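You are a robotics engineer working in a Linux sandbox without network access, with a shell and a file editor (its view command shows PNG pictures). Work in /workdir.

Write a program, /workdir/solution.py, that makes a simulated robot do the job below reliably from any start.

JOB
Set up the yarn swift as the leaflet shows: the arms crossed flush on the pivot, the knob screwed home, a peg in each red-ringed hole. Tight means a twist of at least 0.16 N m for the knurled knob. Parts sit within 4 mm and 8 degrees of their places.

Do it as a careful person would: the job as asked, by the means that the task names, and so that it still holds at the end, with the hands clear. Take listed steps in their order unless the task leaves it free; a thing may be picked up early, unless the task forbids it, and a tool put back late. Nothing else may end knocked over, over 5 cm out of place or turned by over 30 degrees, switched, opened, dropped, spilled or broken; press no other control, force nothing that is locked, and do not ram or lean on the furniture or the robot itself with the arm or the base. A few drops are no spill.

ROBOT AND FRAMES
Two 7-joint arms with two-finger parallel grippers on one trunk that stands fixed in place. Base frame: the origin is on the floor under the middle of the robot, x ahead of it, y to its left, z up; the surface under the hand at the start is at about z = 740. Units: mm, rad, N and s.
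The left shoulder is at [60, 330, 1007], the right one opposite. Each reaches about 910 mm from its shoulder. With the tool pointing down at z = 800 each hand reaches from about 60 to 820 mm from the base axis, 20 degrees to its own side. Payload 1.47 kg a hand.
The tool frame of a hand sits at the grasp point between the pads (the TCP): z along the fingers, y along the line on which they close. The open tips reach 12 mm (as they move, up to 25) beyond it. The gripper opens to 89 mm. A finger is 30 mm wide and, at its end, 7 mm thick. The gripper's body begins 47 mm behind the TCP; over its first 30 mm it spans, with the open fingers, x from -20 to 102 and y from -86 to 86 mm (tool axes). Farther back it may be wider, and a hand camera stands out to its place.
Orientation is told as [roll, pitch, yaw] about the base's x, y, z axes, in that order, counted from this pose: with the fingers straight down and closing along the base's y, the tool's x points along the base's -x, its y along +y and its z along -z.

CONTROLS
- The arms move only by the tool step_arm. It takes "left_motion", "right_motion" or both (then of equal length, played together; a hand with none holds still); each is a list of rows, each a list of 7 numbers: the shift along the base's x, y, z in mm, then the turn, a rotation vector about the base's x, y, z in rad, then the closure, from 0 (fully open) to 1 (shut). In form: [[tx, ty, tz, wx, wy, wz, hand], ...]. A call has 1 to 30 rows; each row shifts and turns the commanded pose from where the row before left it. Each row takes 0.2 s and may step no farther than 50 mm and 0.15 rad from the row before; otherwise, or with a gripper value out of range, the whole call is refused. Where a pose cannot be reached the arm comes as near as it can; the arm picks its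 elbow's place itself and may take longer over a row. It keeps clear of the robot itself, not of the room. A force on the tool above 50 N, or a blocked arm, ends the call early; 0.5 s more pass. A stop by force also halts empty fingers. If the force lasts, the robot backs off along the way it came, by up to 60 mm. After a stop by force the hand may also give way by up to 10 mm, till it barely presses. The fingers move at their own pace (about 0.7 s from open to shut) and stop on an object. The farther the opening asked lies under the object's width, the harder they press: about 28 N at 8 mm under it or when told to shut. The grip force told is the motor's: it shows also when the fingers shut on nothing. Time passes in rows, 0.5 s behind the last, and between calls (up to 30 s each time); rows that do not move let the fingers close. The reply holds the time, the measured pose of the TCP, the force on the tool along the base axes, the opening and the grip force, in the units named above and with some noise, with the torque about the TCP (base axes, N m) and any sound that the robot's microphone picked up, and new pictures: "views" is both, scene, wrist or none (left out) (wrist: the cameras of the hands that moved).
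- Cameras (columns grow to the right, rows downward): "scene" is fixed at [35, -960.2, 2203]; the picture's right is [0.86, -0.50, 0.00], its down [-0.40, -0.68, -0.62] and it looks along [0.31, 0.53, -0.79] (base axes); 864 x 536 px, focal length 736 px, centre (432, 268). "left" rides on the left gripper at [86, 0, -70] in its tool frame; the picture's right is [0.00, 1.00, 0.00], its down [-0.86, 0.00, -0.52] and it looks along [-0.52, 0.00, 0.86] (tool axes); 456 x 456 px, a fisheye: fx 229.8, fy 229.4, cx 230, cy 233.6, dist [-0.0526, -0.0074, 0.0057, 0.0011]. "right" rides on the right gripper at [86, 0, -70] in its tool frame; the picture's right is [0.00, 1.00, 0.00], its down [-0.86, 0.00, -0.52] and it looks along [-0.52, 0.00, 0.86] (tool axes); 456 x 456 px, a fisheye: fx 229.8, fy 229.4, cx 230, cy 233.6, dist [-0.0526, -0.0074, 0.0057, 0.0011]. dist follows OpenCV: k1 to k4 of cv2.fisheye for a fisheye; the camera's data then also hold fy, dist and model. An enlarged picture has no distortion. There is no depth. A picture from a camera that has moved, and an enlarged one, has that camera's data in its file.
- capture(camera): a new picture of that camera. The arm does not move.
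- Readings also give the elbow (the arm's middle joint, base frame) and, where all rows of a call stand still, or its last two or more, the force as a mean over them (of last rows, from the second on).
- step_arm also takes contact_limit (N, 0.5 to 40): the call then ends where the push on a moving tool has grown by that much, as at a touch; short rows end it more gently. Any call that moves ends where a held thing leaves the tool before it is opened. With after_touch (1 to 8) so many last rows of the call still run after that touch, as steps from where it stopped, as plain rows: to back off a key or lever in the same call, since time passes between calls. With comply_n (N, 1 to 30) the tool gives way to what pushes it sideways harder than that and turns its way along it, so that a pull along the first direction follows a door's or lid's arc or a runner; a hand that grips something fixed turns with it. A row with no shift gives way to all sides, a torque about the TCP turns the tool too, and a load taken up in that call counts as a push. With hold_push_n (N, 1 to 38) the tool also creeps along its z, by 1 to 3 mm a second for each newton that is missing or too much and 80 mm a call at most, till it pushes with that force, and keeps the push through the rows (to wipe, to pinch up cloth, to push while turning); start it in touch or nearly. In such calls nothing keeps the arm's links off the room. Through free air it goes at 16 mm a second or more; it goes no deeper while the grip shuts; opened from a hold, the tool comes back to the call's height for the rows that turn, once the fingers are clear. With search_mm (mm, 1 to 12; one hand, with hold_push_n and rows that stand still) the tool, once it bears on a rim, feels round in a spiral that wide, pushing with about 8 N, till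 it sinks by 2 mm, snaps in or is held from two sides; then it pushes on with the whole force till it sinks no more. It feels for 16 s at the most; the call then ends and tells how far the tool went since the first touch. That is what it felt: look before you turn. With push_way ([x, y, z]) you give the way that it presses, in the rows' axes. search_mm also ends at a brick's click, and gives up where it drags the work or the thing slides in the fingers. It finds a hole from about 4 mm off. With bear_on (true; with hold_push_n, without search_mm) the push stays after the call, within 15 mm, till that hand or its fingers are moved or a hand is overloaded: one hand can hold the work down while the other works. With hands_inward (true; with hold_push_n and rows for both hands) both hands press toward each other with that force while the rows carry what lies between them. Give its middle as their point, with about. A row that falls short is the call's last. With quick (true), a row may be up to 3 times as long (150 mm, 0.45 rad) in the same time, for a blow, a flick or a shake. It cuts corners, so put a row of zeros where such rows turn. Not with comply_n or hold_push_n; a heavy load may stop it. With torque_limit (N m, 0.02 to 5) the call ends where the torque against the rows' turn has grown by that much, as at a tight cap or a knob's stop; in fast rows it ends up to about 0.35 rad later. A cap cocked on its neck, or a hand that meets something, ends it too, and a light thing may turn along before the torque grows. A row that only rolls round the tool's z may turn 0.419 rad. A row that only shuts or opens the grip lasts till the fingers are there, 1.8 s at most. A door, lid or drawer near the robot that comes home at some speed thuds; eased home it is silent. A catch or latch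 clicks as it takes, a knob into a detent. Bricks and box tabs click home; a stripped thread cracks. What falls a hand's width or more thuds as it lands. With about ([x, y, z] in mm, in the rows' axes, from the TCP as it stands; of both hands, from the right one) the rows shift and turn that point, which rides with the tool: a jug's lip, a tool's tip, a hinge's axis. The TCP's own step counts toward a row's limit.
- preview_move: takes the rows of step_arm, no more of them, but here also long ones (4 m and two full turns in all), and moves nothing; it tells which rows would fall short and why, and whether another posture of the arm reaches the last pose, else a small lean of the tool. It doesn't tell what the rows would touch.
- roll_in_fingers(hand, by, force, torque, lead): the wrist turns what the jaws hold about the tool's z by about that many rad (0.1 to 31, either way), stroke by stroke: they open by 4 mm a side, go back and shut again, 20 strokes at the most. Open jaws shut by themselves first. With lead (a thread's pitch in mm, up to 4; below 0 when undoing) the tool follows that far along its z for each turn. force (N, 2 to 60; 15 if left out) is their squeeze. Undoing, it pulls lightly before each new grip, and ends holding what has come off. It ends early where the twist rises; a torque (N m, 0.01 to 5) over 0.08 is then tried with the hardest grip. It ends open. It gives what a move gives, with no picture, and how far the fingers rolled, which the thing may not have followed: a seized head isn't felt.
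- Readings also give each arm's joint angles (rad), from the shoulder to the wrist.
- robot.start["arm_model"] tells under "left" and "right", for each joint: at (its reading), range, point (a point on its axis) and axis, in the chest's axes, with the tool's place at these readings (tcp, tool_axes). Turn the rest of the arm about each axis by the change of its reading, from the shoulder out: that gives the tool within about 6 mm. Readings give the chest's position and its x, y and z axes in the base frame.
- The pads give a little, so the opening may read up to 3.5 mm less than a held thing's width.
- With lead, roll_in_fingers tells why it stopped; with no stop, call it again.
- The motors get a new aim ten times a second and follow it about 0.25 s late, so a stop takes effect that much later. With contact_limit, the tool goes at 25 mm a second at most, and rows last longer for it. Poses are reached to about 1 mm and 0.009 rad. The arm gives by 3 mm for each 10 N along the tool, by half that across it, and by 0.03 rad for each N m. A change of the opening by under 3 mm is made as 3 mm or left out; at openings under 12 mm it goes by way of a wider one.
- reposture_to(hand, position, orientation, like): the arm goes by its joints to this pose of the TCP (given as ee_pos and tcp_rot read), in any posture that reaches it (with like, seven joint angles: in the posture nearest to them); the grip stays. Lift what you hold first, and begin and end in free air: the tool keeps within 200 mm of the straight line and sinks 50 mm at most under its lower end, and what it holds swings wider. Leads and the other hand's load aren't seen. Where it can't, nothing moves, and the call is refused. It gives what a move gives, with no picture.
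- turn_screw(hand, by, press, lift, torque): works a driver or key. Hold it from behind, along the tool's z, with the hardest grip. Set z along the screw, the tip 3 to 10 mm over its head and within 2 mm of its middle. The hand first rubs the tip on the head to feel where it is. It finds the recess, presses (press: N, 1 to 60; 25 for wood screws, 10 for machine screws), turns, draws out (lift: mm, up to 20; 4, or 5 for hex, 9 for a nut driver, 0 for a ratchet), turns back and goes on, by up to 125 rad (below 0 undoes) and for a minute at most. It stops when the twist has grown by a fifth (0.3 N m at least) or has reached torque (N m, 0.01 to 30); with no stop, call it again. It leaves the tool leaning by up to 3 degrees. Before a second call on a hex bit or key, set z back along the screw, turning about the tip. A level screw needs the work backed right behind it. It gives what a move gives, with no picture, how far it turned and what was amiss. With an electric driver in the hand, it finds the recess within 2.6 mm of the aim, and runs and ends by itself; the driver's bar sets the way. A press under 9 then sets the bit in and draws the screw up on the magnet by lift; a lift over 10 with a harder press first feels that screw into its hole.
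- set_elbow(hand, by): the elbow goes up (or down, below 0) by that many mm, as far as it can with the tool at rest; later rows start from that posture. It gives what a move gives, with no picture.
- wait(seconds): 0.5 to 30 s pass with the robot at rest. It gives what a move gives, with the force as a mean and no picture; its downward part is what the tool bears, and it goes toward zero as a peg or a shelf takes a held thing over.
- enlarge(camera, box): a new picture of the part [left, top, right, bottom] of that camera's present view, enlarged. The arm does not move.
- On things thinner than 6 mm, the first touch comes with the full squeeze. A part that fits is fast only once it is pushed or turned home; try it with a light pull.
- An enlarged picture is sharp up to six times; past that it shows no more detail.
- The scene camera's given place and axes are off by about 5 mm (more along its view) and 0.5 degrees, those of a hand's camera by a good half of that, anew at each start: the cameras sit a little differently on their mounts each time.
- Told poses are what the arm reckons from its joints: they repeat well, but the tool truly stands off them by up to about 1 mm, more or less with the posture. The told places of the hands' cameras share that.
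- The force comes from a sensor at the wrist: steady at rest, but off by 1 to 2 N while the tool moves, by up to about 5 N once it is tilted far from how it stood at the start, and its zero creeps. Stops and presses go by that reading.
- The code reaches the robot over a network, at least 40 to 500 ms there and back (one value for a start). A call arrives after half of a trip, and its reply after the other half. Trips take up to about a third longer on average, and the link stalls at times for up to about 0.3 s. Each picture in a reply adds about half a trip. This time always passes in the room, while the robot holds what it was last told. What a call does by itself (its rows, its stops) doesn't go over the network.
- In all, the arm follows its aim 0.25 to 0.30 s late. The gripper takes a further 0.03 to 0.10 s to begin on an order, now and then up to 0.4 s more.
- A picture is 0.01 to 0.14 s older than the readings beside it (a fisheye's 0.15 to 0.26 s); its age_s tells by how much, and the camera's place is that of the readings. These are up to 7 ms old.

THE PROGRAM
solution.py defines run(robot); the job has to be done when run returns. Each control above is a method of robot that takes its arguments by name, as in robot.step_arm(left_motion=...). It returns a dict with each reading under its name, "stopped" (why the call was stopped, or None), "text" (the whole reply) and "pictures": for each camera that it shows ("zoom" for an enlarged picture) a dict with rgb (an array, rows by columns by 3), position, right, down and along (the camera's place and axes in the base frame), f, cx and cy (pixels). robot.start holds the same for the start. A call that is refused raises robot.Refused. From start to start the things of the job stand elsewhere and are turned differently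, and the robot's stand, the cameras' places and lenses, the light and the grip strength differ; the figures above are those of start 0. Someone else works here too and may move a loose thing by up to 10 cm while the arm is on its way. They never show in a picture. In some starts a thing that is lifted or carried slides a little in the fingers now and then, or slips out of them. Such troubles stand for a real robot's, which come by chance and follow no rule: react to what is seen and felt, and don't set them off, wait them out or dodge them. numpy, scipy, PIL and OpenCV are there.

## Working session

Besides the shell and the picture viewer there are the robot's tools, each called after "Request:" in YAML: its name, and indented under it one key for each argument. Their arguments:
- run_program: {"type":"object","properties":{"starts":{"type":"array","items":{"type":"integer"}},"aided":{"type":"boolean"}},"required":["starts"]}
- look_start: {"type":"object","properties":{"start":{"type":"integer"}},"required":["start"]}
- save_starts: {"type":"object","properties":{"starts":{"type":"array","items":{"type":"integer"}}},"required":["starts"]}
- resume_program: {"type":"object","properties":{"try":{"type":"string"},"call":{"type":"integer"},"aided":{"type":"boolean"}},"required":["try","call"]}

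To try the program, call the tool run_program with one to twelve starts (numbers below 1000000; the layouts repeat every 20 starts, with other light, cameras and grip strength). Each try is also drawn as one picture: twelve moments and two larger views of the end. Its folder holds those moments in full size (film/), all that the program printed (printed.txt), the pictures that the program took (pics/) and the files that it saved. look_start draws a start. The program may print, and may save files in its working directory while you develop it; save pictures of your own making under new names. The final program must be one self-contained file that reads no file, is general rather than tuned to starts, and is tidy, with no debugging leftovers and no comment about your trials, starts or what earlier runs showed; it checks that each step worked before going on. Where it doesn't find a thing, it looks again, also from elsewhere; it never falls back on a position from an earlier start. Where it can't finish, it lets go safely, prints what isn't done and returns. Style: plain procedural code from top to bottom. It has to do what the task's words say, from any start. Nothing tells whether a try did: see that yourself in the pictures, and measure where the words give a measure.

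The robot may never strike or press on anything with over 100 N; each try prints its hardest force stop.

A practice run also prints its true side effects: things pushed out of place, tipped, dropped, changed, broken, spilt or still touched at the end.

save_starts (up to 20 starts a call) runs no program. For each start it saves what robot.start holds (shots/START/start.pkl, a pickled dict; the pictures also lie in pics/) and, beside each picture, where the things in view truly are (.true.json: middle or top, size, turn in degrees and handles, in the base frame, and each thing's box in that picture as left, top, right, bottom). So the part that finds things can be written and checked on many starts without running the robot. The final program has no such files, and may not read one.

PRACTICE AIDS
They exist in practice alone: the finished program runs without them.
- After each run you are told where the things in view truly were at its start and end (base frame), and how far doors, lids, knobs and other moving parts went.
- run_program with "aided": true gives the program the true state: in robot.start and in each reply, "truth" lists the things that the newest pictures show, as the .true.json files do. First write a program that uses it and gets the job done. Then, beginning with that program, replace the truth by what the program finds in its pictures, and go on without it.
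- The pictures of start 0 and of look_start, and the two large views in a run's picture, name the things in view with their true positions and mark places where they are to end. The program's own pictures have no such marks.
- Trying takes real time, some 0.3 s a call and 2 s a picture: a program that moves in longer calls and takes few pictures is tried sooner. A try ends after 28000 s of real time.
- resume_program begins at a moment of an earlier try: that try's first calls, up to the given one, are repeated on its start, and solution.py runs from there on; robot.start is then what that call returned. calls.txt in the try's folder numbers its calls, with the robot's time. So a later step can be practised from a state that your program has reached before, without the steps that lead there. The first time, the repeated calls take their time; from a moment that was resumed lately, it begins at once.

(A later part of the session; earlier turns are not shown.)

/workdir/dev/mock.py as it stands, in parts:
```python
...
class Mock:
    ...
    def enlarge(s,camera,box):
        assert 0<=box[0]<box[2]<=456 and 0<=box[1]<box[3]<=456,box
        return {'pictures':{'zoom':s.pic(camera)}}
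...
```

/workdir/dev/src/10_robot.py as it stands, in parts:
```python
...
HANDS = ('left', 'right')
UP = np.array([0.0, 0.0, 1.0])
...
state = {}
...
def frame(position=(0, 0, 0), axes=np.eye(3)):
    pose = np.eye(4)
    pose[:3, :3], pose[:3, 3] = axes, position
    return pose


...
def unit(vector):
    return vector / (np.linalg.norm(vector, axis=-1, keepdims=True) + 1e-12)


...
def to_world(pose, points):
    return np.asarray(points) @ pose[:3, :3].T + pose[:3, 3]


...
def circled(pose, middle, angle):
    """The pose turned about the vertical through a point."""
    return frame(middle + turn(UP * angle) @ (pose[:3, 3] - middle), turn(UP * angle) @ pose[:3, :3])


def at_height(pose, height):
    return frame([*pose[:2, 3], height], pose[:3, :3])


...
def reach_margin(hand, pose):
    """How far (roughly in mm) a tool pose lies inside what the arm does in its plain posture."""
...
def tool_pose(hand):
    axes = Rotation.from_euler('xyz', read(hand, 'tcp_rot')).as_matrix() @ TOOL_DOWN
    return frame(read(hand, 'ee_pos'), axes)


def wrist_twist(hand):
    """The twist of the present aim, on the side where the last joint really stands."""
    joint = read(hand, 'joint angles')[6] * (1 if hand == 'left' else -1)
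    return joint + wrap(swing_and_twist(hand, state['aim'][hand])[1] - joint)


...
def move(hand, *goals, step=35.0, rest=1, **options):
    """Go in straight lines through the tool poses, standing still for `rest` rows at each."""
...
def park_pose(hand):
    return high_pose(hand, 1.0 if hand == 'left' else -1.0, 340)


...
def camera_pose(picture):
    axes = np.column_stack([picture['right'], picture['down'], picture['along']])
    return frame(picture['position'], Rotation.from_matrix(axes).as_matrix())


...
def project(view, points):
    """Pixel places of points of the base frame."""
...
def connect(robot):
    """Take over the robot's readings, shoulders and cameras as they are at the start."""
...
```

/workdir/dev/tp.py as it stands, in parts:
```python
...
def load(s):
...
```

```bash
cd /workdir && cat dev/src/10_robot.py > solution.py; cat >> solution.py <<'E'
import pickle
def run(robot):
    connect(robot); h='right'; out=[]
    S=robot.start['pictures']['scene']; C=camera_pose(S); sv=dict(S,pose=C,fy=None,dist=None)
    state['width'][h]=52
    for hand in HANDS:
        aside = park_pose(hand); move(hand, at_height(state['aim'][hand], aside[2, 3]), circled(aside, aside[:3, 3], np.clip(wrist_twist(hand), -2, 2)), aside)
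    P=np.array([480,-200,1080.]); d=unit(P-C[:3,3])
    side=unit(np.cross(d,UP)); z=unit(np.cross(d,side)); z=z if z[2]<0 else -z
    for x in (side,-side,d,-d):
        T=frame(P,np.column_stack([x,np.cross(z,x),z]))
        if reach_margin(h,T)<0: print('skip',reach_margin(h,T)); continue
        move(h,T); T=tool_pose(h); px=project(sv,to_world(T,[0,0,-90])); r=S['f']*150/np.linalg.norm(P-C[:3,3])
        pic=robot.enlarge(camera='scene',box=[int(v) for v in (*(px-r),*(px+r))])['pictures']['zoom']
        out.append((pic,T))
    pickle.dump(out,open('g.pkl','wb'))
E
python - <<'E'
import pickle,numpy as np
for s in list(range(20))+list(range(1000,1040)):
    P=pickle.load(open(f'/workdir/shots/{s}/start.pkl','rb'))['pictures']['scene']
    if P['position'][1]<-500 and P['position'][0]>300 or P['position'][2]<1500: print(s,np.round(P['position']),end='; ')
E
```

```text
1 [ 342. -930. 1660.]; 2 [ 117.  667. 1376.]; 5 [ 343.  718. 1482.]; 6 [ 292.  691. 1484.]; 8 [ 282. -716. 1386.]; 11 [ 289. -423. 1481.]; 12 [ 834. -148. 1399.]; 15 [ 382.  609. 1492.]; 18 [ 439.  686. 1453.]; 1000 [ 130. -710. 1388.]; 1003 [  58.  765. 1352.]; 1004 [ 228.  634. 1421.]; 1006 [ 425.  843. 1360.]; 1007 [ 395. -690. 1422.]; 1008 [ 322.  684. 1432.]; 1011 [ 332. -502. 1412.]; 1014 [ 397. -628. 1600.]; 1015 [ 341.  591. 1491.]; 1018 [ 341.  652. 1495.]; 1020 [ 365. -582. 1625.]; 1024 [ 274. -824. 1394.]; 1025 [  30.  644. 1355.]; 1028 [ 208.  698. 1374.]; 1030 [ 119. 1122. 1226.]; 1031 [  70.  660. 1327.]; 1032 [-204.  654. 1430.]; 1034 [ 236. -794. 1353.]; 1036 [ 241. -681. 1394.]; 1038 [ 262. -723. 1414.]; 
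```

Request:
run_program:
  starts: [1034]
  aided: true

```text
start 1034: the program crashed; ended at 21 s after 6 calls; force stops 0; side effects: none; picture: runs/035_start1034/film.png
truly, at the start (base frame, mm): swift base middle [641.0, -174.0, 781.0], turned 118.0 degrees; dark swift arm middle [583.0, 0.0, 749.0], turned -9.0 degrees; pale swift arm middle [557.0, 148.0, 749.0], turned -1.0 degrees; yarn peg middle [563.0, -397.0, 800.0], turned -74.0 degrees; yarn peg middle [613.0, -383.0, 800.0], turned -74.0 degrees; yarn peg middle [663.0, -369.0, 800.0], turned -74.0 degrees; yarn peg middle [713.0, -354.0, 800.0], turned -74.0 degrees; knurled knob middle [780.0, -394.0, 751.0], turned 0.0 degrees; knob nut middle [458.0, 288.0, 752.0], turned -90.0 degrees; peg holder middle [638.0, -376.0, 750.0], turned -74.0 degrees; knob nut middle [458.0, 350.0, 752.0], turned -90.0 degrees; basket hoop middle [618.0, 330.0, 747.0], turned 0.0 degrees
truly, at the end (base frame, mm): swift base middle [641.0, -174.0, 781.0], turned 118.0 degrees; dark swift arm middle [583.0, 0.0, 749.0], turned -9.0 degrees; pale swift arm middle [557.0, 148.0, 749.0], turned -1.0 degrees; yarn peg middle [563.0, -397.0, 800.0], turned -74.0 degrees; yarn peg middle [613.0, -383.0, 800.0], turned -74.0 degrees; yarn peg middle [663.0, -369.0, 800.0], turned -74.0 degrees; yarn peg middle [713.0, -354.0, 800.0], turned -74.0 degrees; knurled knob middle [780.0, -394.0, 751.0], turned 0.0 degrees; felt carrot middle [463.0, 669.0, 798.0], turned -90.0 degrees; felt carrot middle [463.0, 725.0, 798.0], turned -90.0 degrees; basket handle middle [463.0, 510.0, 757.0], turned -90.0 degrees; carrot holder middle [463.0, 725.0, 750.0], turned -90.0 degrees; peg holder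 middle [638.0, -376.0, 750.0], turned -74.0 degrees; yellow picket middle [562.0, 724.0, 791.0], turned -90.0 degrees
Traceback (most recent call last):
  File "solution.py", line 298, in run
    pic=robot.enlarge(camera='scene',box=[int(v) for v in (*(px-r),*(px+r))])['pictures']['zoom']
        ~~~~~~~~~~~~~^^^^^^^^^^^^^^^^^^^^^^^^^^^^^^^^^^^^^^^^^^^^^^^^^^^^^^^^
Refused: -125 is not a number from 0 to 536
```

```bash
cd /workdir; ls dev dev/src; wc -l dev/src/*.py
```

```text
dev:
all.py
ba.py
ba2.py
ba3.py
build.sh
c1.py
c2.py
data.py
drops.py
e1.py
e2.py
e3.py
e4.py
e5.py
e6.py
lg.sh
lib0.py
m.png
m1.png
meas.py
mock.py
mont.py
ov.py
scenes0.png
scenes1.png
scenes2.png
scenes3.png
scenes4.png
show.py
spy.py
src
src_v1
sum.sh
t.py
t2.py
tf.py
tfit.py
tp.py
tr.py
ts.py
tv.py
x1.py
x2.py
z.py

dev/src:
10_robot.py
20_parts.py
30_fit.py
35_find.py
40_plan.py
50_look.py
60_job.py
  284 dev/src/10_robot.py
  131 dev/src/20_parts.py
   81 dev/src/30_fit.py
  130 dev/src/35_find.py
  304 dev/src/40_plan.py
  289 dev/src/50_look.py
  474 dev/src/60_job.py
 1693 total
```

```bash
cd /workdir/dev/src; cat 10_robot.py 20_parts.py
```

```text
"""Assemble the yarn swift: dark arm, pale arm, knob, then a peg in each ringed hole."""
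import itertools

import cv2
import numpy as np
from scipy.ndimage import gaussian_filter1d
from scipy.optimize import least_squares
from scipy.spatial.transform import Rotation

HANDS = ('left', 'right')
UP = np.array([0.0, 0.0, 1.0])
TABLE = 740.0

# The robot (mm, rad).
TOOL_DOWN = np.diag([-1.0, 1.0, -1.0])
FULL_OPEN = 88.9
WRIST_BEHIND, WRIST_ASIDE, WRIST_REACH = 246.6, 76.3, 638.0
TWIST_RANGE = 2.6

state = {}


class Trouble(Exception):
    """A step did not work out."""


# ---------------------------------------------------------------- geometry

def frame(position=(0, 0, 0), axes=np.eye(3)):
    pose = np.eye(4)
    pose[:3, :3], pose[:3, 3] = axes, position
    return pose


def turn(vector):
    return Rotation.from_rotvec(vector).as_matrix()


def turn_vector(axes):
    return Rotation.from_matrix(axes).as_rotvec()


def unit(vector):
    return vector / (np.linalg.norm(vector, axis=-1, keepdims=True) + 1e-12)


def heading(angle):
    return np.array([np.cos(angle), np.sin(angle), 0.0])


def bearing(vector):
    return np.arctan2(vector[1], vector[0])


def wrap(angle, period=2 * np.pi):
    return (angle + period / 2) % period - period / 2


def to_world(pose, points):
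    return np.asarray(points) @ pose[:3, :3].T + pose[:3, 3]


def to_local(pose, points):
    return (np.asarray(points) - pose[:3, 3]) @ pose[:3, :3]


def shifted(pose, shift):
    return frame(pose[:3, 3] + shift, pose[:3, :3])


def spun(pose, angle):
    """The pose turned about its own z."""
    return pose @ frame(axes=turn(UP * angle))


def circled(pose, middle, angle):
    """The pose turned about the vertical through a point."""
    return frame(middle + turn(UP * angle) @ (pose[:3, 3] - middle), turn(UP * angle) @ pose[:3, :3])


def at_height(pose, height):
    return frame([*pose[:2, 3], height], pose[:3, :3])


def apart(one, other):
    """Level distance between two poses."""
    return np.linalg.norm(one[:2, 3] - other[:2, 3])


def swing_between(start, end):
    """The shortest turn that takes one unit vector to another, as a rotation vector."""
    cross = np.cross(start, end)
    return unit(cross) * np.arctan2(np.linalg.norm(cross), start @ end)


def tool_axes(facing, lean=0.0):
    """Fingers down, the camera on the side `facing`; a lean raises the camera."""
    return turn(UP * (facing + np.pi)) @ TOOL_DOWN @ turn([0, lean, 0])


# ---------------------------------------------------------------- the arms

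def wrist_line(hand, pose):
    """From the shoulder to where the tool's axis passes the wrist."""
    return pose[:3, 3] - WRIST_BEHIND * pose[:3, 2] - state['shoulder'][hand]


def swing_and_twist(hand, pose):
    """The tool's tilt from straight down, and the camera's side counted from straight outward."""
    swing = swing_between(-UP, pose[:3, 2])
    facing = bearing(turn(-swing) @ pose[:3, 0])
    return swing, wrap(facing - bearing(wrist_line(hand, pose)))


def reach_margin(hand, pose):
    """How far (roughly in mm) a tool pose lies inside what the arm does in its plain posture."""
    line, along = wrist_line(hand, pose), pose[:3, 2]
    stretch = np.linalg.norm(line - WRIST_ASIDE * unit(line - (line @ along) * along))
    level = np.linalg.norm(line[:2])
    twist = swing_and_twist(hand, pose)[1]
    forearm = np.arctan2(line[2], level - WRIST_ASIDE) - np.arccos(min(stretch / 650, 1.0)) - 0.22
    forearm = np.cos(forearm) * heading(bearing(line)) + np.sin(forearm) * UP
    wrist_bend = np.arccos(np.clip(forearm @ along, -1, 1))
    return min(WRIST_REACH - stretch, level - 230, 200 * (TWIST_RANGE - abs(twist)),
               200 * (wrist_bend - 0.3))


def poses_between(hand, start, goal, count, start_twist=None):
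    """Poses on the straight way to the goal; the wrist turns through the middle of its range."""
    (swing0, twist0), (swing1, twist1) = swing_and_twist(hand, start), swing_and_twist(hand, goal)
    facing0 = bearing(wrist_line(hand, start)) + (twist0 if start_twist is None else start_twist)
    facing1 = bearing(wrist_line(hand, goal)) + twist1
    return [frame(start[:3, 3] + share * (goal[:3, 3] - start[:3, 3]),
                  turn(swing0 + share * (swing1 - swing0))
                  @ tool_axes(facing0 + share * (facing1 - facing0)))
            for share in np.linspace(0, 1, count + 1)[1:]]


def read(hand, what):
    return np.array(state['reading'][f'{hand}_{what}'], float)


def tool_pose(hand):
    axes = Rotation.from_euler('xyz', read(hand, 'tcp_rot')).as_matrix() @ TOOL_DOWN
    return frame(read(hand, 'ee_pos'), axes)


def wrist_twist(hand):
    """The twist of the present aim, on the side where the last joint really stands."""
    joint = read(hand, 'joint angles')[6] * (1 if hand == 'left' else -1)
    return joint + wrap(swing_and_twist(hand, state['aim'][hand])[1] - joint)


def play(hand, poses, **options):
    """Lead one hand through the poses, a row each. Tells why it stopped, or None."""
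    closure = float(np.clip(1 - state['width'][hand] / FULL_OPEN, 0, 1))
    for first in range(0, len(poses), 30):
        rows, last = [], state['aim'][hand]
        for pose in poses[first:first + 30]:
            step = [*(pose[:3, 3] - last[:3, 3]), *turn_vector(pose[:3, :3] @ last[:3, :3].T)]
            rows.append([round(float(value), 6) + 0.0 for value in step] + [closure])
            last = pose
        reply = state['reading'] = state['robot'].step_arm(**{hand + '_motion': rows}, **options)
        stop = reply['stopped'] or ('out of reach' if 'out of reach' in reply['text'] else None)
        state['aim'][hand] = tool_pose(hand) if stop else last
        if stop:
            return stop
    return None


def move(hand, *goals, step=35.0, rest=1, **options):
    """Go in straight lines through the tool poses, standing still for `rest` rows at each."""
    start, twist, poses = state['aim'][hand], wrist_twist(hand), []
    for goal in goals:
        way = [start] + poses_between(hand, start, goal, 4, twist)
        angle = max(np.linalg.norm(turn_vector(b[:3, :3] @ a[:3, :3].T)) for a, b in zip(way, way[1:]))
        count = int(np.ceil(max(np.linalg.norm(goal[:3, 3] - start[:3, 3]) / step, 4 * angle / 0.13) - 1e-3))
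        if count:
            poses += poses_between(hand, start, goal, count, twist) + [goal] * rest
            start, twist = goal, None
    return play(hand, poses, **options)


def set_fingers(hand, width):
    state['width'][hand] = width
    play(hand, [state['aim'][hand]] * 3)
    return float(read(hand, 'width'))


def finger_reach(width):
    """How far the finger tips stand beyond the TCP at this opening."""
    return np.sqrt(55.0 ** 2 - (width / 2 - 9.0) ** 2) - 30.0


def level_elbow(hand):
    if abs(read(hand, 'joint angles')[2]) > 0.45:
        state['reading'] = state['robot'].set_elbow(hand=hand, by=200)
        state['aim'][hand] = tool_pose(hand)


def high_pose(hand, azimuth, radius, lean=0.0):
    """A pose high above the table, at a bearing and distance from the shoulder."""
    place = state['shoulder'][hand] + radius * heading(azimuth)
    return frame([place[0], place[1], TABLE + 320], tool_axes(azimuth, lean))


def park_pose(hand):
    return high_pose(hand, 1.0 if hand == 'left' else -1.0, 340)


# ---------------------------------------------------------------- pictures

def camera_pose(picture):
    axes = np.column_stack([picture['right'], picture['down'], picture['along']])
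    return frame(picture['position'], Rotation.from_matrix(axes).as_matrix())


def make_view(picture, hand):
    """A picture with its camera's pose, reckoned from the tool's so that pictures and moves agree."""
    view = {key: picture.get(key) for key in ('f', 'fy', 'cx', 'cy', 'dist')}
    told = tool_pose(hand) @ state['mount'][hand]
    view.update(rgb=np.asarray(picture['rgb'], np.float32), told=told, pose=told @ state['camera error'][hand],
                tool=tool_pose(hand), width=float(read(hand, 'width')), held=state['held'].get(hand))
    return view


def project(view, points):
    """Pixel places of points of the base frame."""
    x, y, z = np.moveaxis(to_local(view['pose'], points), -1, 0)
    if view['dist'] is None:
        scale = 1 / np.maximum(z, 1e-3)
    else:
        radius = np.hypot(x, y) + 1e-9
        angle = np.minimum(np.arctan2(radius, z), 1.5)
        scale = angle * np.polyval([*view['dist'][::-1], 1.0], angle ** 2) / radius
    return np.stack([view['f'] * x * scale + view['cx'],
                     (view['fy'] or view['f']) * y * scale + view['cy']], -1)


def in_picture(view, pixels, margin):
    size = np.array(view['rgb'].shape[1::-1])
    seen = ((pixels > margin) & (pixels < size - 1 - margin)).all(-1)
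    if view['dist'] is not None:
        seen &= np.linalg.norm(pixels - [view['cx'], view['cy']], axis=-1) < 1.02 * view['f']
    return seen


def sample(image, pixels):
    return cv2.remap(image, pixels.astype(np.float32), None, cv2.INTER_LINEAR, borderMode=cv2.BORDER_REPLICATE)


def capture(hand):
    return make_view(state['robot'].capture(camera=hand)['pictures'][hand], hand)


def close_up(hand, points):
    """An enlarged picture of the hand's camera that takes in these points."""
    lens = dict(state['lens'][hand], pose=tool_pose(hand) @ state['mount'][hand] @ state['camera error'][hand])
    size = np.array(lens['rgb'].shape[1::-1])
    pixels = np.clip(project(lens, points), 0.13 * size, 0.87 * size)
    half = max(np.ptp(pixels, axis=0).max() / 2 + 4, size.min() / 12)
    half = min(half, 0.26 * size.min())
    middle = np.clip((pixels.min(0) + pixels.max(0)) / 2, half + 0.08 * size, 0.92 * size - half)
    box = [int(value) for value in (*(middle - half), *(middle + half))]
    return make_view(state['robot'].enlarge(camera=hand, box=box)['pictures']['zoom'], hand)


def connect(robot):
    """Take over the robot's readings, shoulders and cameras as they are at the start."""
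    start = robot.start
    chest = frame(start['chest position'], np.array(start['chest axes']).T)
    state.clear()
    state.update({
        'robot': robot, 'reading': start, 'busy': None,            # the last reply; the hand that is not parked
        'aim': {}, 'width': {}, 'held': {}, 'shoulder': {},        # for each hand
        'mount': {}, 'lens': {}, 'calibrated': set(), 'camera error': dict.fromkeys(HANDS, np.eye(4)),
        'swift': frame(-UP * TABLE), 'mounted': [('base', np.eye(4))], 'rings': {}, 'tight': False,
        'loose': [], 'scenery': [], 'field': ([140, -650], [980, 850]), 'disturbed': False, 'false leads': []})
    for hand in HANDS:
        picture = start['pictures'][hand]
        state['aim'][hand], state['width'][hand] = tool_pose(hand), FULL_OPEN
        state['shoulder'][hand] = to_world(chest, start['arm_model'][hand]['point'][1])
        state['mount'][hand] = np.linalg.inv(tool_pose(hand)) @ camera_pose(picture)
        state['lens'][hand] = make_view(picture, hand)


# ---------------------------------------------------------------- the parts

# Each part's frame has its origin in the middle of its underside (a peg's: at its tip), z up.
ARM_LENGTH, ARM_WIDTH, ARM_HEIGHT, NOTCH = 360.0, 32.0, 18.0, 33.0
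PEG_HOLES, PEG_HOLE, PIVOT_HOLE, RING = (85.0, 122.0, 159.0), 10.5, 9.5, (12.6, 19.0)
BASE_RADIUS, HUB_TOP, THREAD_FOOT, THREAD_START, STUD_TOP, PITCH = 81.9, 50.0, 68.5, 76.0, 82.0, 1.25
KNOB_HEIGHT, PEG_LENGTH, PEG_SHAFT, PEG_TIP, HOLDER_FLOOR = 23.0, 106.0, 16.0, 13.0, 7.0
LEAFLET_WIDTH, LEAFLET_DEPTH, LEAFLET_HEIGHT = 420.0, 193.0, 265.0

# Turned parts: (radius, height) from the bottom up.
PROFILES = {
    'base': [(BASE_RADIUS, 0.7), (BASE_RADIUS, 9), (36, 13), (28, 22), (28, HUB_TOP), (4, HUB_TOP),
             (4, THREAD_FOOT), (4, 80), (3, STUD_TOP)],
    'knob': [(10.8, 0), (10.8, 4), (16.7, 7), (16.7, 20), (14, KNOB_HEIGHT)],
    'peg': [(4, 0), (5, 1.5), (5, PEG_TIP), (8, PEG_TIP), (8, 88), (11, 93), (11, 101), (6, PEG_LENGTH)],
}
ARMS = ('dark arm', 'pale arm')
NOTCH_SIDE = {'dark arm': 1, 'pale arm': -1}

# Where the fingers take a part, how wide it is there, and how far they open for it.
GRIP_POINT = {'knob': (0, 0, 13.5), 'peg': (0, 0, 97), **dict.fromkeys(ARMS, (-42, 0, 9))}
GRIP_WIDTH = {'knob': 34.0, 'peg': 22.0, **dict.fromkeys(ARMS, ARM_WIDTH)}
OPENING = {'knob': 52.0, 'peg': 40.0, **dict.fromkeys(ARMS, 48.0)}

# Where the parts go, in the frame of the swift: the base's, turned with the dark arm.
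SEATS = {'dark arm': frame(UP * HUB_TOP), 'pale arm': spun(frame(UP * HUB_TOP), np.pi / 2),
         'knob': frame(UP * THREAD_START)}


def lowest(kind, pose):
    """The height of a part's lowest point."""
    if kind in ARMS:
        corners = [(x, y, z) for x in (-180, 180) for y in (-16, 16) for z in (0, ARM_HEIGHT)]
        return to_world(pose, corners)[:, 2].min()
    return min(pose[2, 3] + height * pose[2, 2] - radius * np.hypot(*pose[2, :2]) for radius, height in PROFILES[kind])


def roll_of(pose):
    """By how many quarter turns an arm lies rolled over."""
    return round(np.arctan2(pose[2, 1], pose[2, 2]) / (np.pi / 2)) % 4


def rolled(pose, quarters):
    """An arm's pose after rolling it on the spot."""
    middle, axes = UP * ARM_HEIGHT / 2, turn([quarters * np.pi / 2, 0, 0])
    result = pose @ frame(middle - axes @ middle, axes)
    return shifted(result, UP * (lowest(ARMS[0], pose) - lowest(ARMS[0], result)))


def circle(middle, radius, count):
    spokes = np.array([heading(angle) for angle in np.arange(count) * 2 * np.pi / count])
    return np.asarray(middle) + radius * spokes, np.cross(UP, spokes)


def segment(start, end, count):
    start, end = np.array(start, float), np.array(end, float)
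    shares = (np.arange(count)[:, None] + 0.5) / count
    return start + shares * (end - start), np.tile(unit(end - start), (count, 1))


def turned_edges(profile, eye):
    """The rims of a turned part, and the outlines of its upright stretches as seen from the eye."""
    edges = [circle(UP * height, radius, int(16 + 1.6 * radius)) for radius, height in profile]
    for (radius, low), (other, high) in zip(profile, profile[1:]):
        if radius == other and np.hypot(*eye[:2]) > 1.5 * radius:
            for side in (-1, 1):
                spoke = radius * heading(bearing(eye) + side * np.arccos(radius / np.hypot(*eye[:2])))
                edges.append(segment(spoke + UP * low, spoke + UP * high, int(2 + (high - low) / 4)))
    return edges


def arm_edges(kind, up):
    """The rims of the face of an arm that looks up: its outline, its notch, its holes and rings."""
    end, side, gap, half = ARM_LENGTH / 2, ARM_WIDTH / 2, NOTCH / 2, ARM_HEIGHT / 2
    notched = half + half * NOTCH_SIDE[kind]
    if abs(up[1]) > 0.7:
        outline = [(end, ARM_HEIGHT - notched), (end, notched), (gap, notched), (gap, half)]
        corners = np.array([(x, np.sign(up[1]) * side, z) for x, z in outline + [(-x, z) for x, z in outline[::-1]]])
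        return [segment(a, b, int(8 + np.linalg.norm(a - b) / 5)) for a, b in zip(corners, np.roll(corners, 1, 0))]
    top = half + half * np.sign(up[2])
    middle = half if top == notched else top
    edges = [circle(UP * middle, PIVOT_HOLE / 2, 24)]
    for way in (-1, 1):
        edges += [segment([way * gap, y, top], [way * end, y, top], 40) for y in (-side, side)]
        edges += [segment([-gap, way * side, middle], [gap, way * side, middle], 8),
                  segment([way * end, -side, top], [way * end, side, top], 8),
                  segment([way * gap, -side, top], [way * gap, side, top], 12)]
    if top:
        edges += [circle([way * hole, 0, top], PEG_HOLE / 2, 16) for way in (-1, 1) for hole in PEG_HOLES]
        edges += [circle([x, 0, top], size / 2, 24) for x in state['rings'].get(kind, ()) for size in RING]
    return edges


def inside(kind, points, slack=0.0):
    """Which points (in the part's frame) lie within the part, grown by the slack."""
    x, y, z = np.moveaxis(points, -1, 0)
    if kind in PROFILES:
        radii, heights = np.array(PROFILES[kind]).T
        return (np.hypot(x, y) < np.interp(z, heights, radii) + slack) & (z > -slack) & (z < heights[-1] + slack)
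    notch = (abs(x) < NOTCH / 2 - slack) & ((z - ARM_HEIGHT / 2) * NOTCH_SIDE[kind] > slack)
    return ((abs(x) < ARM_LENGTH / 2 + slack) & (abs(y) < ARM_WIDTH / 2 + slack)
            & (abs(z - ARM_HEIGHT / 2) < ARM_HEIGHT / 2 + slack) & ~notch)


def behind_gripper(view, points):
    """Which points the fingers or the gripper's body hide from a hand's camera."""
    eye, points = to_local(view['tool'], view['pose'][:3, 3]), to_local(view['tool'], points)
    rays = points - eye
    hidden = rays[..., 0] < -2.4 * rays[..., 2]
    for x in np.linspace(-16, 16, 5):
        share = (x - eye[0]) / np.minimum(rays[..., 0], -1e-6)
        y, z = eye[1] + share * rays[..., 1], eye[2] + share * rays[..., 2]
        out, back = abs(y) - view['width'] / 2, finger_reach(view['width']) + 1.5 - z
        hidden |= (share < 1) & (back > 0) & (out > -1) & (out < 13 + 0.5 * back)
    return hidden


def visible_edges(view, kind, pose, others=()):
    """Points on the part's edges that the camera can see, and the edges' directions there."""
    eye = to_local(pose, view['pose'][:3, 3])
    edges = turned_edges(PROFILES[kind], eye) if kind in PROFILES else arm_edges(kind, pose[2, :3])
    points, tangents = (np.vstack(column) for column in zip(*edges))
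    seen = in_picture(view, project(view, to_world(pose, points)), 8) & ~behind_gripper(view, to_world(pose, points))
    points, tangents = points[seen], tangents[seen]
    rays = points[:, None] + unit(eye - points)[:, None] * np.geomspace(0.5, 160, 90)[:, None]
    hidden = inside(kind, rays, -0.1).any(1)
    for other, place in others:
        hidden |= inside(other, to_local(place, to_world(pose, rays)), 0.7).any(1)
    return points[~hidden], tangents[~hidden]
```

```bash
cd /workdir/dev/src; cat 30_fit.py 35_find.py
```

```text
# ---------------------------------------------------------------- fitting edges

def edge_peaks(view, pixels, normals, reach):
    """Along each normal, the offsets (px) and strengths (0..1) of the clearest colour steps."""
    offsets = np.arange(-reach, reach + 1.0)
    line = pixels[:, None] + offsets[:, None] * normals[:, None]
    aside = normals[:, None, ::-1] * [1, -1]
    colour = np.mean([sample(view['rgb'], line + shift * aside) for shift in np.linspace(-3, 3, 7)], 0)
    slope = gaussian_filter1d(colour, 1.3, axis=1, order=1)
    grey = slope.mean(-1, keepdims=True)
    size = np.linalg.norm(grey + 3 * (slope - grey), axis=-1) / (colour.mean((1, 2))[:, None] + 30)
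    before, here, after = size[:, :-2], size[:, 1:-1], size[:, 2:]
    clear = (here > before) & (here >= after) & (here > 0.012) & in_picture(view, line[:, 1:-1], 5)
    places = offsets[1:-1] + 0.5 * (after - before) / np.maximum(2 * here - before - after, 1e-6)
    strengths = clear * here ** 2 / (here ** 2 + 0.03 ** 2)
    best = np.argsort(-strengths, axis=1)[:, :6]
    return np.take_along_axis(places * clear, best, 1), np.take_along_axis(strengths, best, 1)


def nudged(pose, change, pivot):
    """The pose shifted and turned along its own axes, about a point of its own."""
    axes = turn(change[3:])
    return pose @ frame(change[:3] + pivot - axes @ pivot, axes)


def fit(view, kind, guess, spread, pivot=(0, 0, 0), others=()):
    """Lay a part's edges on a picture. `spread` is how far the guess may be off (mm, rad) along
    the part's axes; `others` are parts that may hide it. Gives the pose and the share of edges met."""
    spread, pivot, change = np.array(spread, float), np.array(pivot, float), np.zeros(6)
    random, share = np.random.default_rng(0), 0.0
    for search in (1.0, 0.4, 0.15, 0, 0):
        pose = nudged(guess, change * spread, pivot)
        points, tangents = visible_edges(view, kind, pose, others)
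        if len(points) < 20:
            return pose, 0.0
        pixels = project(view, to_world(pose, points))
        normals = unit(project(view, to_world(pose, points + 0.1 * tangents)) - pixels)[:, ::-1] * [1, -1]
        moved = [project(view, to_world(nudged(guess, (change + 0.01 * step) * spread, pivot), points))
                 for step in np.eye(6)]
        slopes = ((np.array(moved) - pixels) * normals).sum(-1) / 0.01
        scatter = search * np.median(np.linalg.norm(slopes, axis=0))
        places, strengths = edge_peaks(view, pixels, normals, int(np.clip(3 * scatter, 7, 140)))
        places = places + (change @ slopes)[:, None]
        pixel = np.linalg.norm(to_world(pose, pivot) - view['pose'][:3, 3]) / view['f']
        trust = min(1.0, 60 / len(points)) / (0.5 ** 2 + (0.15 / pixel) ** 2)

        def agreement(changes, width):
            misses = places - (changes @ slopes)[..., None]
            return strengths * np.exp(-0.5 * (misses / width) ** 2)

        def merit(changes, width):
            return agreement(changes, width).max(-1).mean(-1) - 0.004 * (changes ** 2).sum(-1)

        trials, widths = change[None], [1.5, 1.2, 1.0, 1.0]
        if search:
            widths = np.geomspace(max(scatter / 4, 1.5), 1.5, 8)
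            trials = change + search * random.normal(size=(1000, 6)) * np.linspace(0.3, 1.6, 1000)[:, None]
            trials = np.vstack([change, trials[np.argsort(-merit(trials, widths[0]))[:24]]])
        for width in widths:
            weights = agreement(trials, width)
            weights = trust * weights / (weights.sum(-1, keepdims=True) + 0.2)
            normal = np.einsum('tn,in,jn->tij', weights.sum(-1), slopes, slopes) + np.eye(6)
            trials = np.linalg.solve(normal, ((weights * places).sum(-1) @ slopes.T)[..., None])[..., 0]
        change = trials[np.argmax(merit(trials, 1.5))]
        share = float(agreement(change, 1.5).max(-1).mean())
    return nudged(guess, change * spread, pivot), share


def camera_error(views, places, height):
    """How a camera really sits, from its views of one point at a known height; and the worst miss left."""
    rays = [to_local(view['pose'], place) for view, place in zip(views, places)]

    def misses(values):
        error = frame(values[:3], turn(values[3:6]))
        found = np.array([to_world(view['told'] @ error, ray) for view, ray in zip(views, rays)])
        return np.r_[(found - [*values[6:], height]).ravel(), 0.1 * values[:3], 70 * values[3:6]]

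    best = least_squares(misses, [0, 0, 0, 0, 0, 0, *places[0][:2]], x_scale='jac')
    return frame(best.x[:3], turn(best.x[3:6])), abs(best.fun[:-6]).max()


# ---------------------------------------------------------------- finding things

CELL = 3.0
COLOURS = ('wood', 'pale', 'dark', 'red', 'brass', 'light', 'white', 'reddish')


def ramp(values, low, high):
    return np.clip((values - low) / (high - low), 0, 1)


def colour_maps(view):
    """For each pixel, how much it has of each of the COLOURS, judged against the greys in view:
    the pixels that are tinted like the gripper's body at the foot of the picture."""
    if 'colours' not in view:
        logs = np.log(cv2.GaussianBlur(view['rgb'], (0, 0), 0.6) + 8)
        tints = np.dstack([logs[..., 0] - logs[..., 1], logs[..., 1] - logs[..., 2], logs.mean(-1)])
        rows, columns = tints.shape[:2]
        body = np.median(tints[int(0.86 * rows):int(0.96 * rows), int(0.3 * columns):int(0.7 * columns)], (0, 1))
        upper, usual = tints[:2 * rows // 3], body + (-0.04, 0.02, -0.3)
        grey = (abs(upper - usual) < (0.13, 0.13, 0.8)).all(-1) & (upper[..., 2] > 4.0)
        red, yellow, light = np.moveaxis(tints - (np.median(upper[grey], 0) if grey.any() else usual), -1, 0)
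        wood = ramp(red + yellow, 0.15, 0.4) * ramp(red, 0.03, 0.12) * ramp(yellow - red, -0.6, -0.3)
        pale = ramp(yellow - red, -0.08, 0.04)
        glare = ramp(cv2.morphologyEx(light, cv2.MORPH_TOPHAT, np.ones((61, 61))), 0.35, 0.6) * (light > 0.3)
        maps = [wood, wood * pale, wood * (1 - pale), ramp(red - yellow, 0.25, 0.65),
                np.maximum(wood * pale, glare), light / 0.4, np.maximum(light, -0.05) / 0.3 * (1 - wood),
                ramp(red - yellow, 0.0, 0.6)]
        view['colours'] = np.dstack(maps).astype(np.float32)
    return view['colours']


def uncovered(view, things, height):
    """A mask of the picture, 0 where it shows the held part or whatever of the things rises above a height."""
    mask = np.ones(view['rgb'].shape[:2], np.float32)
    held = [(view['held']['kind'], view['tool'] @ view['held']['hold'])] if view['held'] else []
    for kind, pose in held + list(things):
        balls = part_balls(kind)
        for middle, radius in zip(to_world(pose, balls[:, :3]), balls[:, 3]):
            if middle[2] + radius > TABLE + height:
                size = view['f'] * (radius + 4) / np.linalg.norm(middle - view['pose'][:3, 3])
                cv2.circle(mask, project(view, middle).round().astype(int).tolist(), int(size) + 1, 0.0, -1)
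    return mask


def top_view(views, grid, height, things=(), floor=0.0):
    """The colours on a level grid at this height above the table, merged from the views that see it."""
    points = np.dstack([grid, np.full(grid.shape[:2], TABLE + height)])
    total, weights = 0.0, 0.0
    for view in views:
        pixels, rays = project(view, points), view['pose'][:3, 3] - points
        seen = in_picture(view, pixels, 2) & ~behind_gripper(view, points)
        weight = ramp(cv2.distanceTransform(seen.astype(np.uint8), cv2.DIST_L2, 3), 1, 25)
        weight = weight * (100 * rays[..., 2] / (rays ** 2).sum(-1)) ** 3
        free = sample(uncovered(view, things, max(floor + 3, height - 25)), pixels)
        total = total + (weight * free)[..., None] * sample(colour_maps(view), pixels)
        weights = weights + weight * (free + 1e-3)
    with np.errstate(invalid='ignore'):
        return (total / weights[..., None]).astype(np.float32)


def ring_pairs(more, more_height, less, less_height, count=12):
    return list(zip(circle(UP * more_height, more, count)[0], circle(UP * less_height, less, count)[0]))


def pattern(kind):
    """What marks a thing: groups of (colour, pairs), where each pair's first point has more of the
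    colour than its second; and the turns about the vertical that are to be tried."""
    if kind == 'base':
        return [('wood', ring_pairs(20, HUB_TOP, 62, 10)), ('light', ring_pairs(92, 10, 72, 10, 16))], [0.0]
    if kind == 'cross':
        arms = [(colour, to_world(seat, pairs)) for arm, seat in state['mounted'] if arm in ARMS
                for colour, pairs in pattern(arm)[0][:2]]
        return pattern('base')[0][1:] * 2 + arms, np.arange(0, np.pi, 0.04)
    if kind == 'knob':
        pairs = ring_pairs(10, KNOB_HEIGHT, 27, KNOB_HEIGHT, 16)
        groups = [('brass', pairs[first:first + 2]) for first in range(0, 16, 2)]
        return groups + [('pale', ring_pairs(14, KNOB_HEIGHT, 30, KNOB_HEIGHT))], [0.0]
    if kind == 'peg':
        height = PEG_LENGTH - 7
        return [('red', ring_pairs(6, height, 19, height)), ('red', ring_pairs(0, height, 26, height))], [0.0]
    if kind == 'lying peg':
        shaft = [[([x, 0, 11], [x, side * 17, 11]) for x in (25, 42, 59, 76)] for side in (-1, 1)]
        groups = [('red', ring_pairs(5, 11, 20, 11)), ('red', ring_pairs(0, 11, 26, 11))]
        return groups + [('wood', pairs) for pairs in shaft], np.arange(0, 2 * np.pi, 0.07)
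    if kind == 'leaflet':
        half, slope = LEAFLET_WIDTH / 2, LEAFLET_DEPTH / LEAFLET_HEIGHT
        groups = [[([5, y, 0], [-9, y, 0]) for y in np.linspace(10 - half, half - 10, 16)]]
        groups += [[([slope * z + x, way * (half - 5), z], [slope * z + x, way * (half + 9), z])
                    for z in (0, 40, 80) for x in (8, 20)] for way in (-1, 1)]
        return [('white', pairs) for pairs in groups[:1] + groups], np.arange(-1.2, 1.2, 0.03)
    top, end = ARM_HEIGHT, ARM_LENGTH / 2
    groups = [[([way * x, side * 10, top], [way * x, side * 29, top]) for x in (30, 65, 103, 140, 172) for side in (-1, 1)]
              for way in (-1, 1)]
    groups.append([([way * (end - 7), y, top], [way * (end + 9), y, top]) for way in (-1, 1) for y in (-7, 7)])
    return [(kind.split()[0], pairs) for pairs in groups], np.arange(0, np.pi, 0.04)


def find(views, kind, middle, reach, count=1, floor=0.0, things=()):
    """The likeliest places of a thing within `reach` of a point, as (score from 0 to 1, pose), best first.
    It rests `floor` above the table; `things` are known already and are not to be taken for it."""
    groups, angles = pattern(kind)
    groups = [(COLOURS.index(colour), np.array(pairs, float)) for colour, pairs in groups]
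    points = np.vstack([pairs.reshape(-1, 3) for _, pairs in groups])
    rim, cells = int(np.hypot(*points.T[:2]).max() / CELL) + 2, (np.ones(2) * reach / CELL).astype(int)
    axes = [middle[axis] + CELL * np.arange(-cells[axis] - rim, cells[axis] + rim + 1) for axis in (0, 1)]
    grid = np.dstack(np.meshgrid(*axes, indexing='ij'))
    tops = {height: np.moveaxis(top_view(views, grid, floor + height, things, floor), -1, 0).copy()
            for height in set(points[:, 2])}

    def probe(colour, point):
        row, column = np.round(point[:2] / CELL).astype(int) + rim
        return tops[point[2]][colour, row:row + 2 * cells[0] + 1, column:column + 2 * cells[1] + 1]

    best, best_angle = np.zeros(2 * cells + 1), np.zeros(2 * cells + 1)
    for angle in angles:
        score = 1.0
        for colour, pairs in groups:
            pairs = np.round(pairs @ turn(UP * angle).T, 6)
            steps = sum(np.nan_to_num(np.clip(probe(colour, more) - probe(colour, less), -1, 1), nan=0.2)
                        for more, less in pairs)
            score = score * np.maximum(steps / len(pairs), 0) ** (1 / len(groups))
        best_angle[score > best], best = angle, np.maximum(best, score)
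    grid, found = grid[rim:-rim, rim:-rim], []
    for _ in range(count):
        cell = np.unravel_index(np.argmax(best), best.shape)
        found.append((float(best[cell]), frame([*grid[cell], TABLE + floor], turn(UP * best_angle[cell]))))
        best[np.linalg.norm(grid - grid[cell], axis=-1) < (200 if kind == 'leaflet' else 30)] = 0
    return found
```

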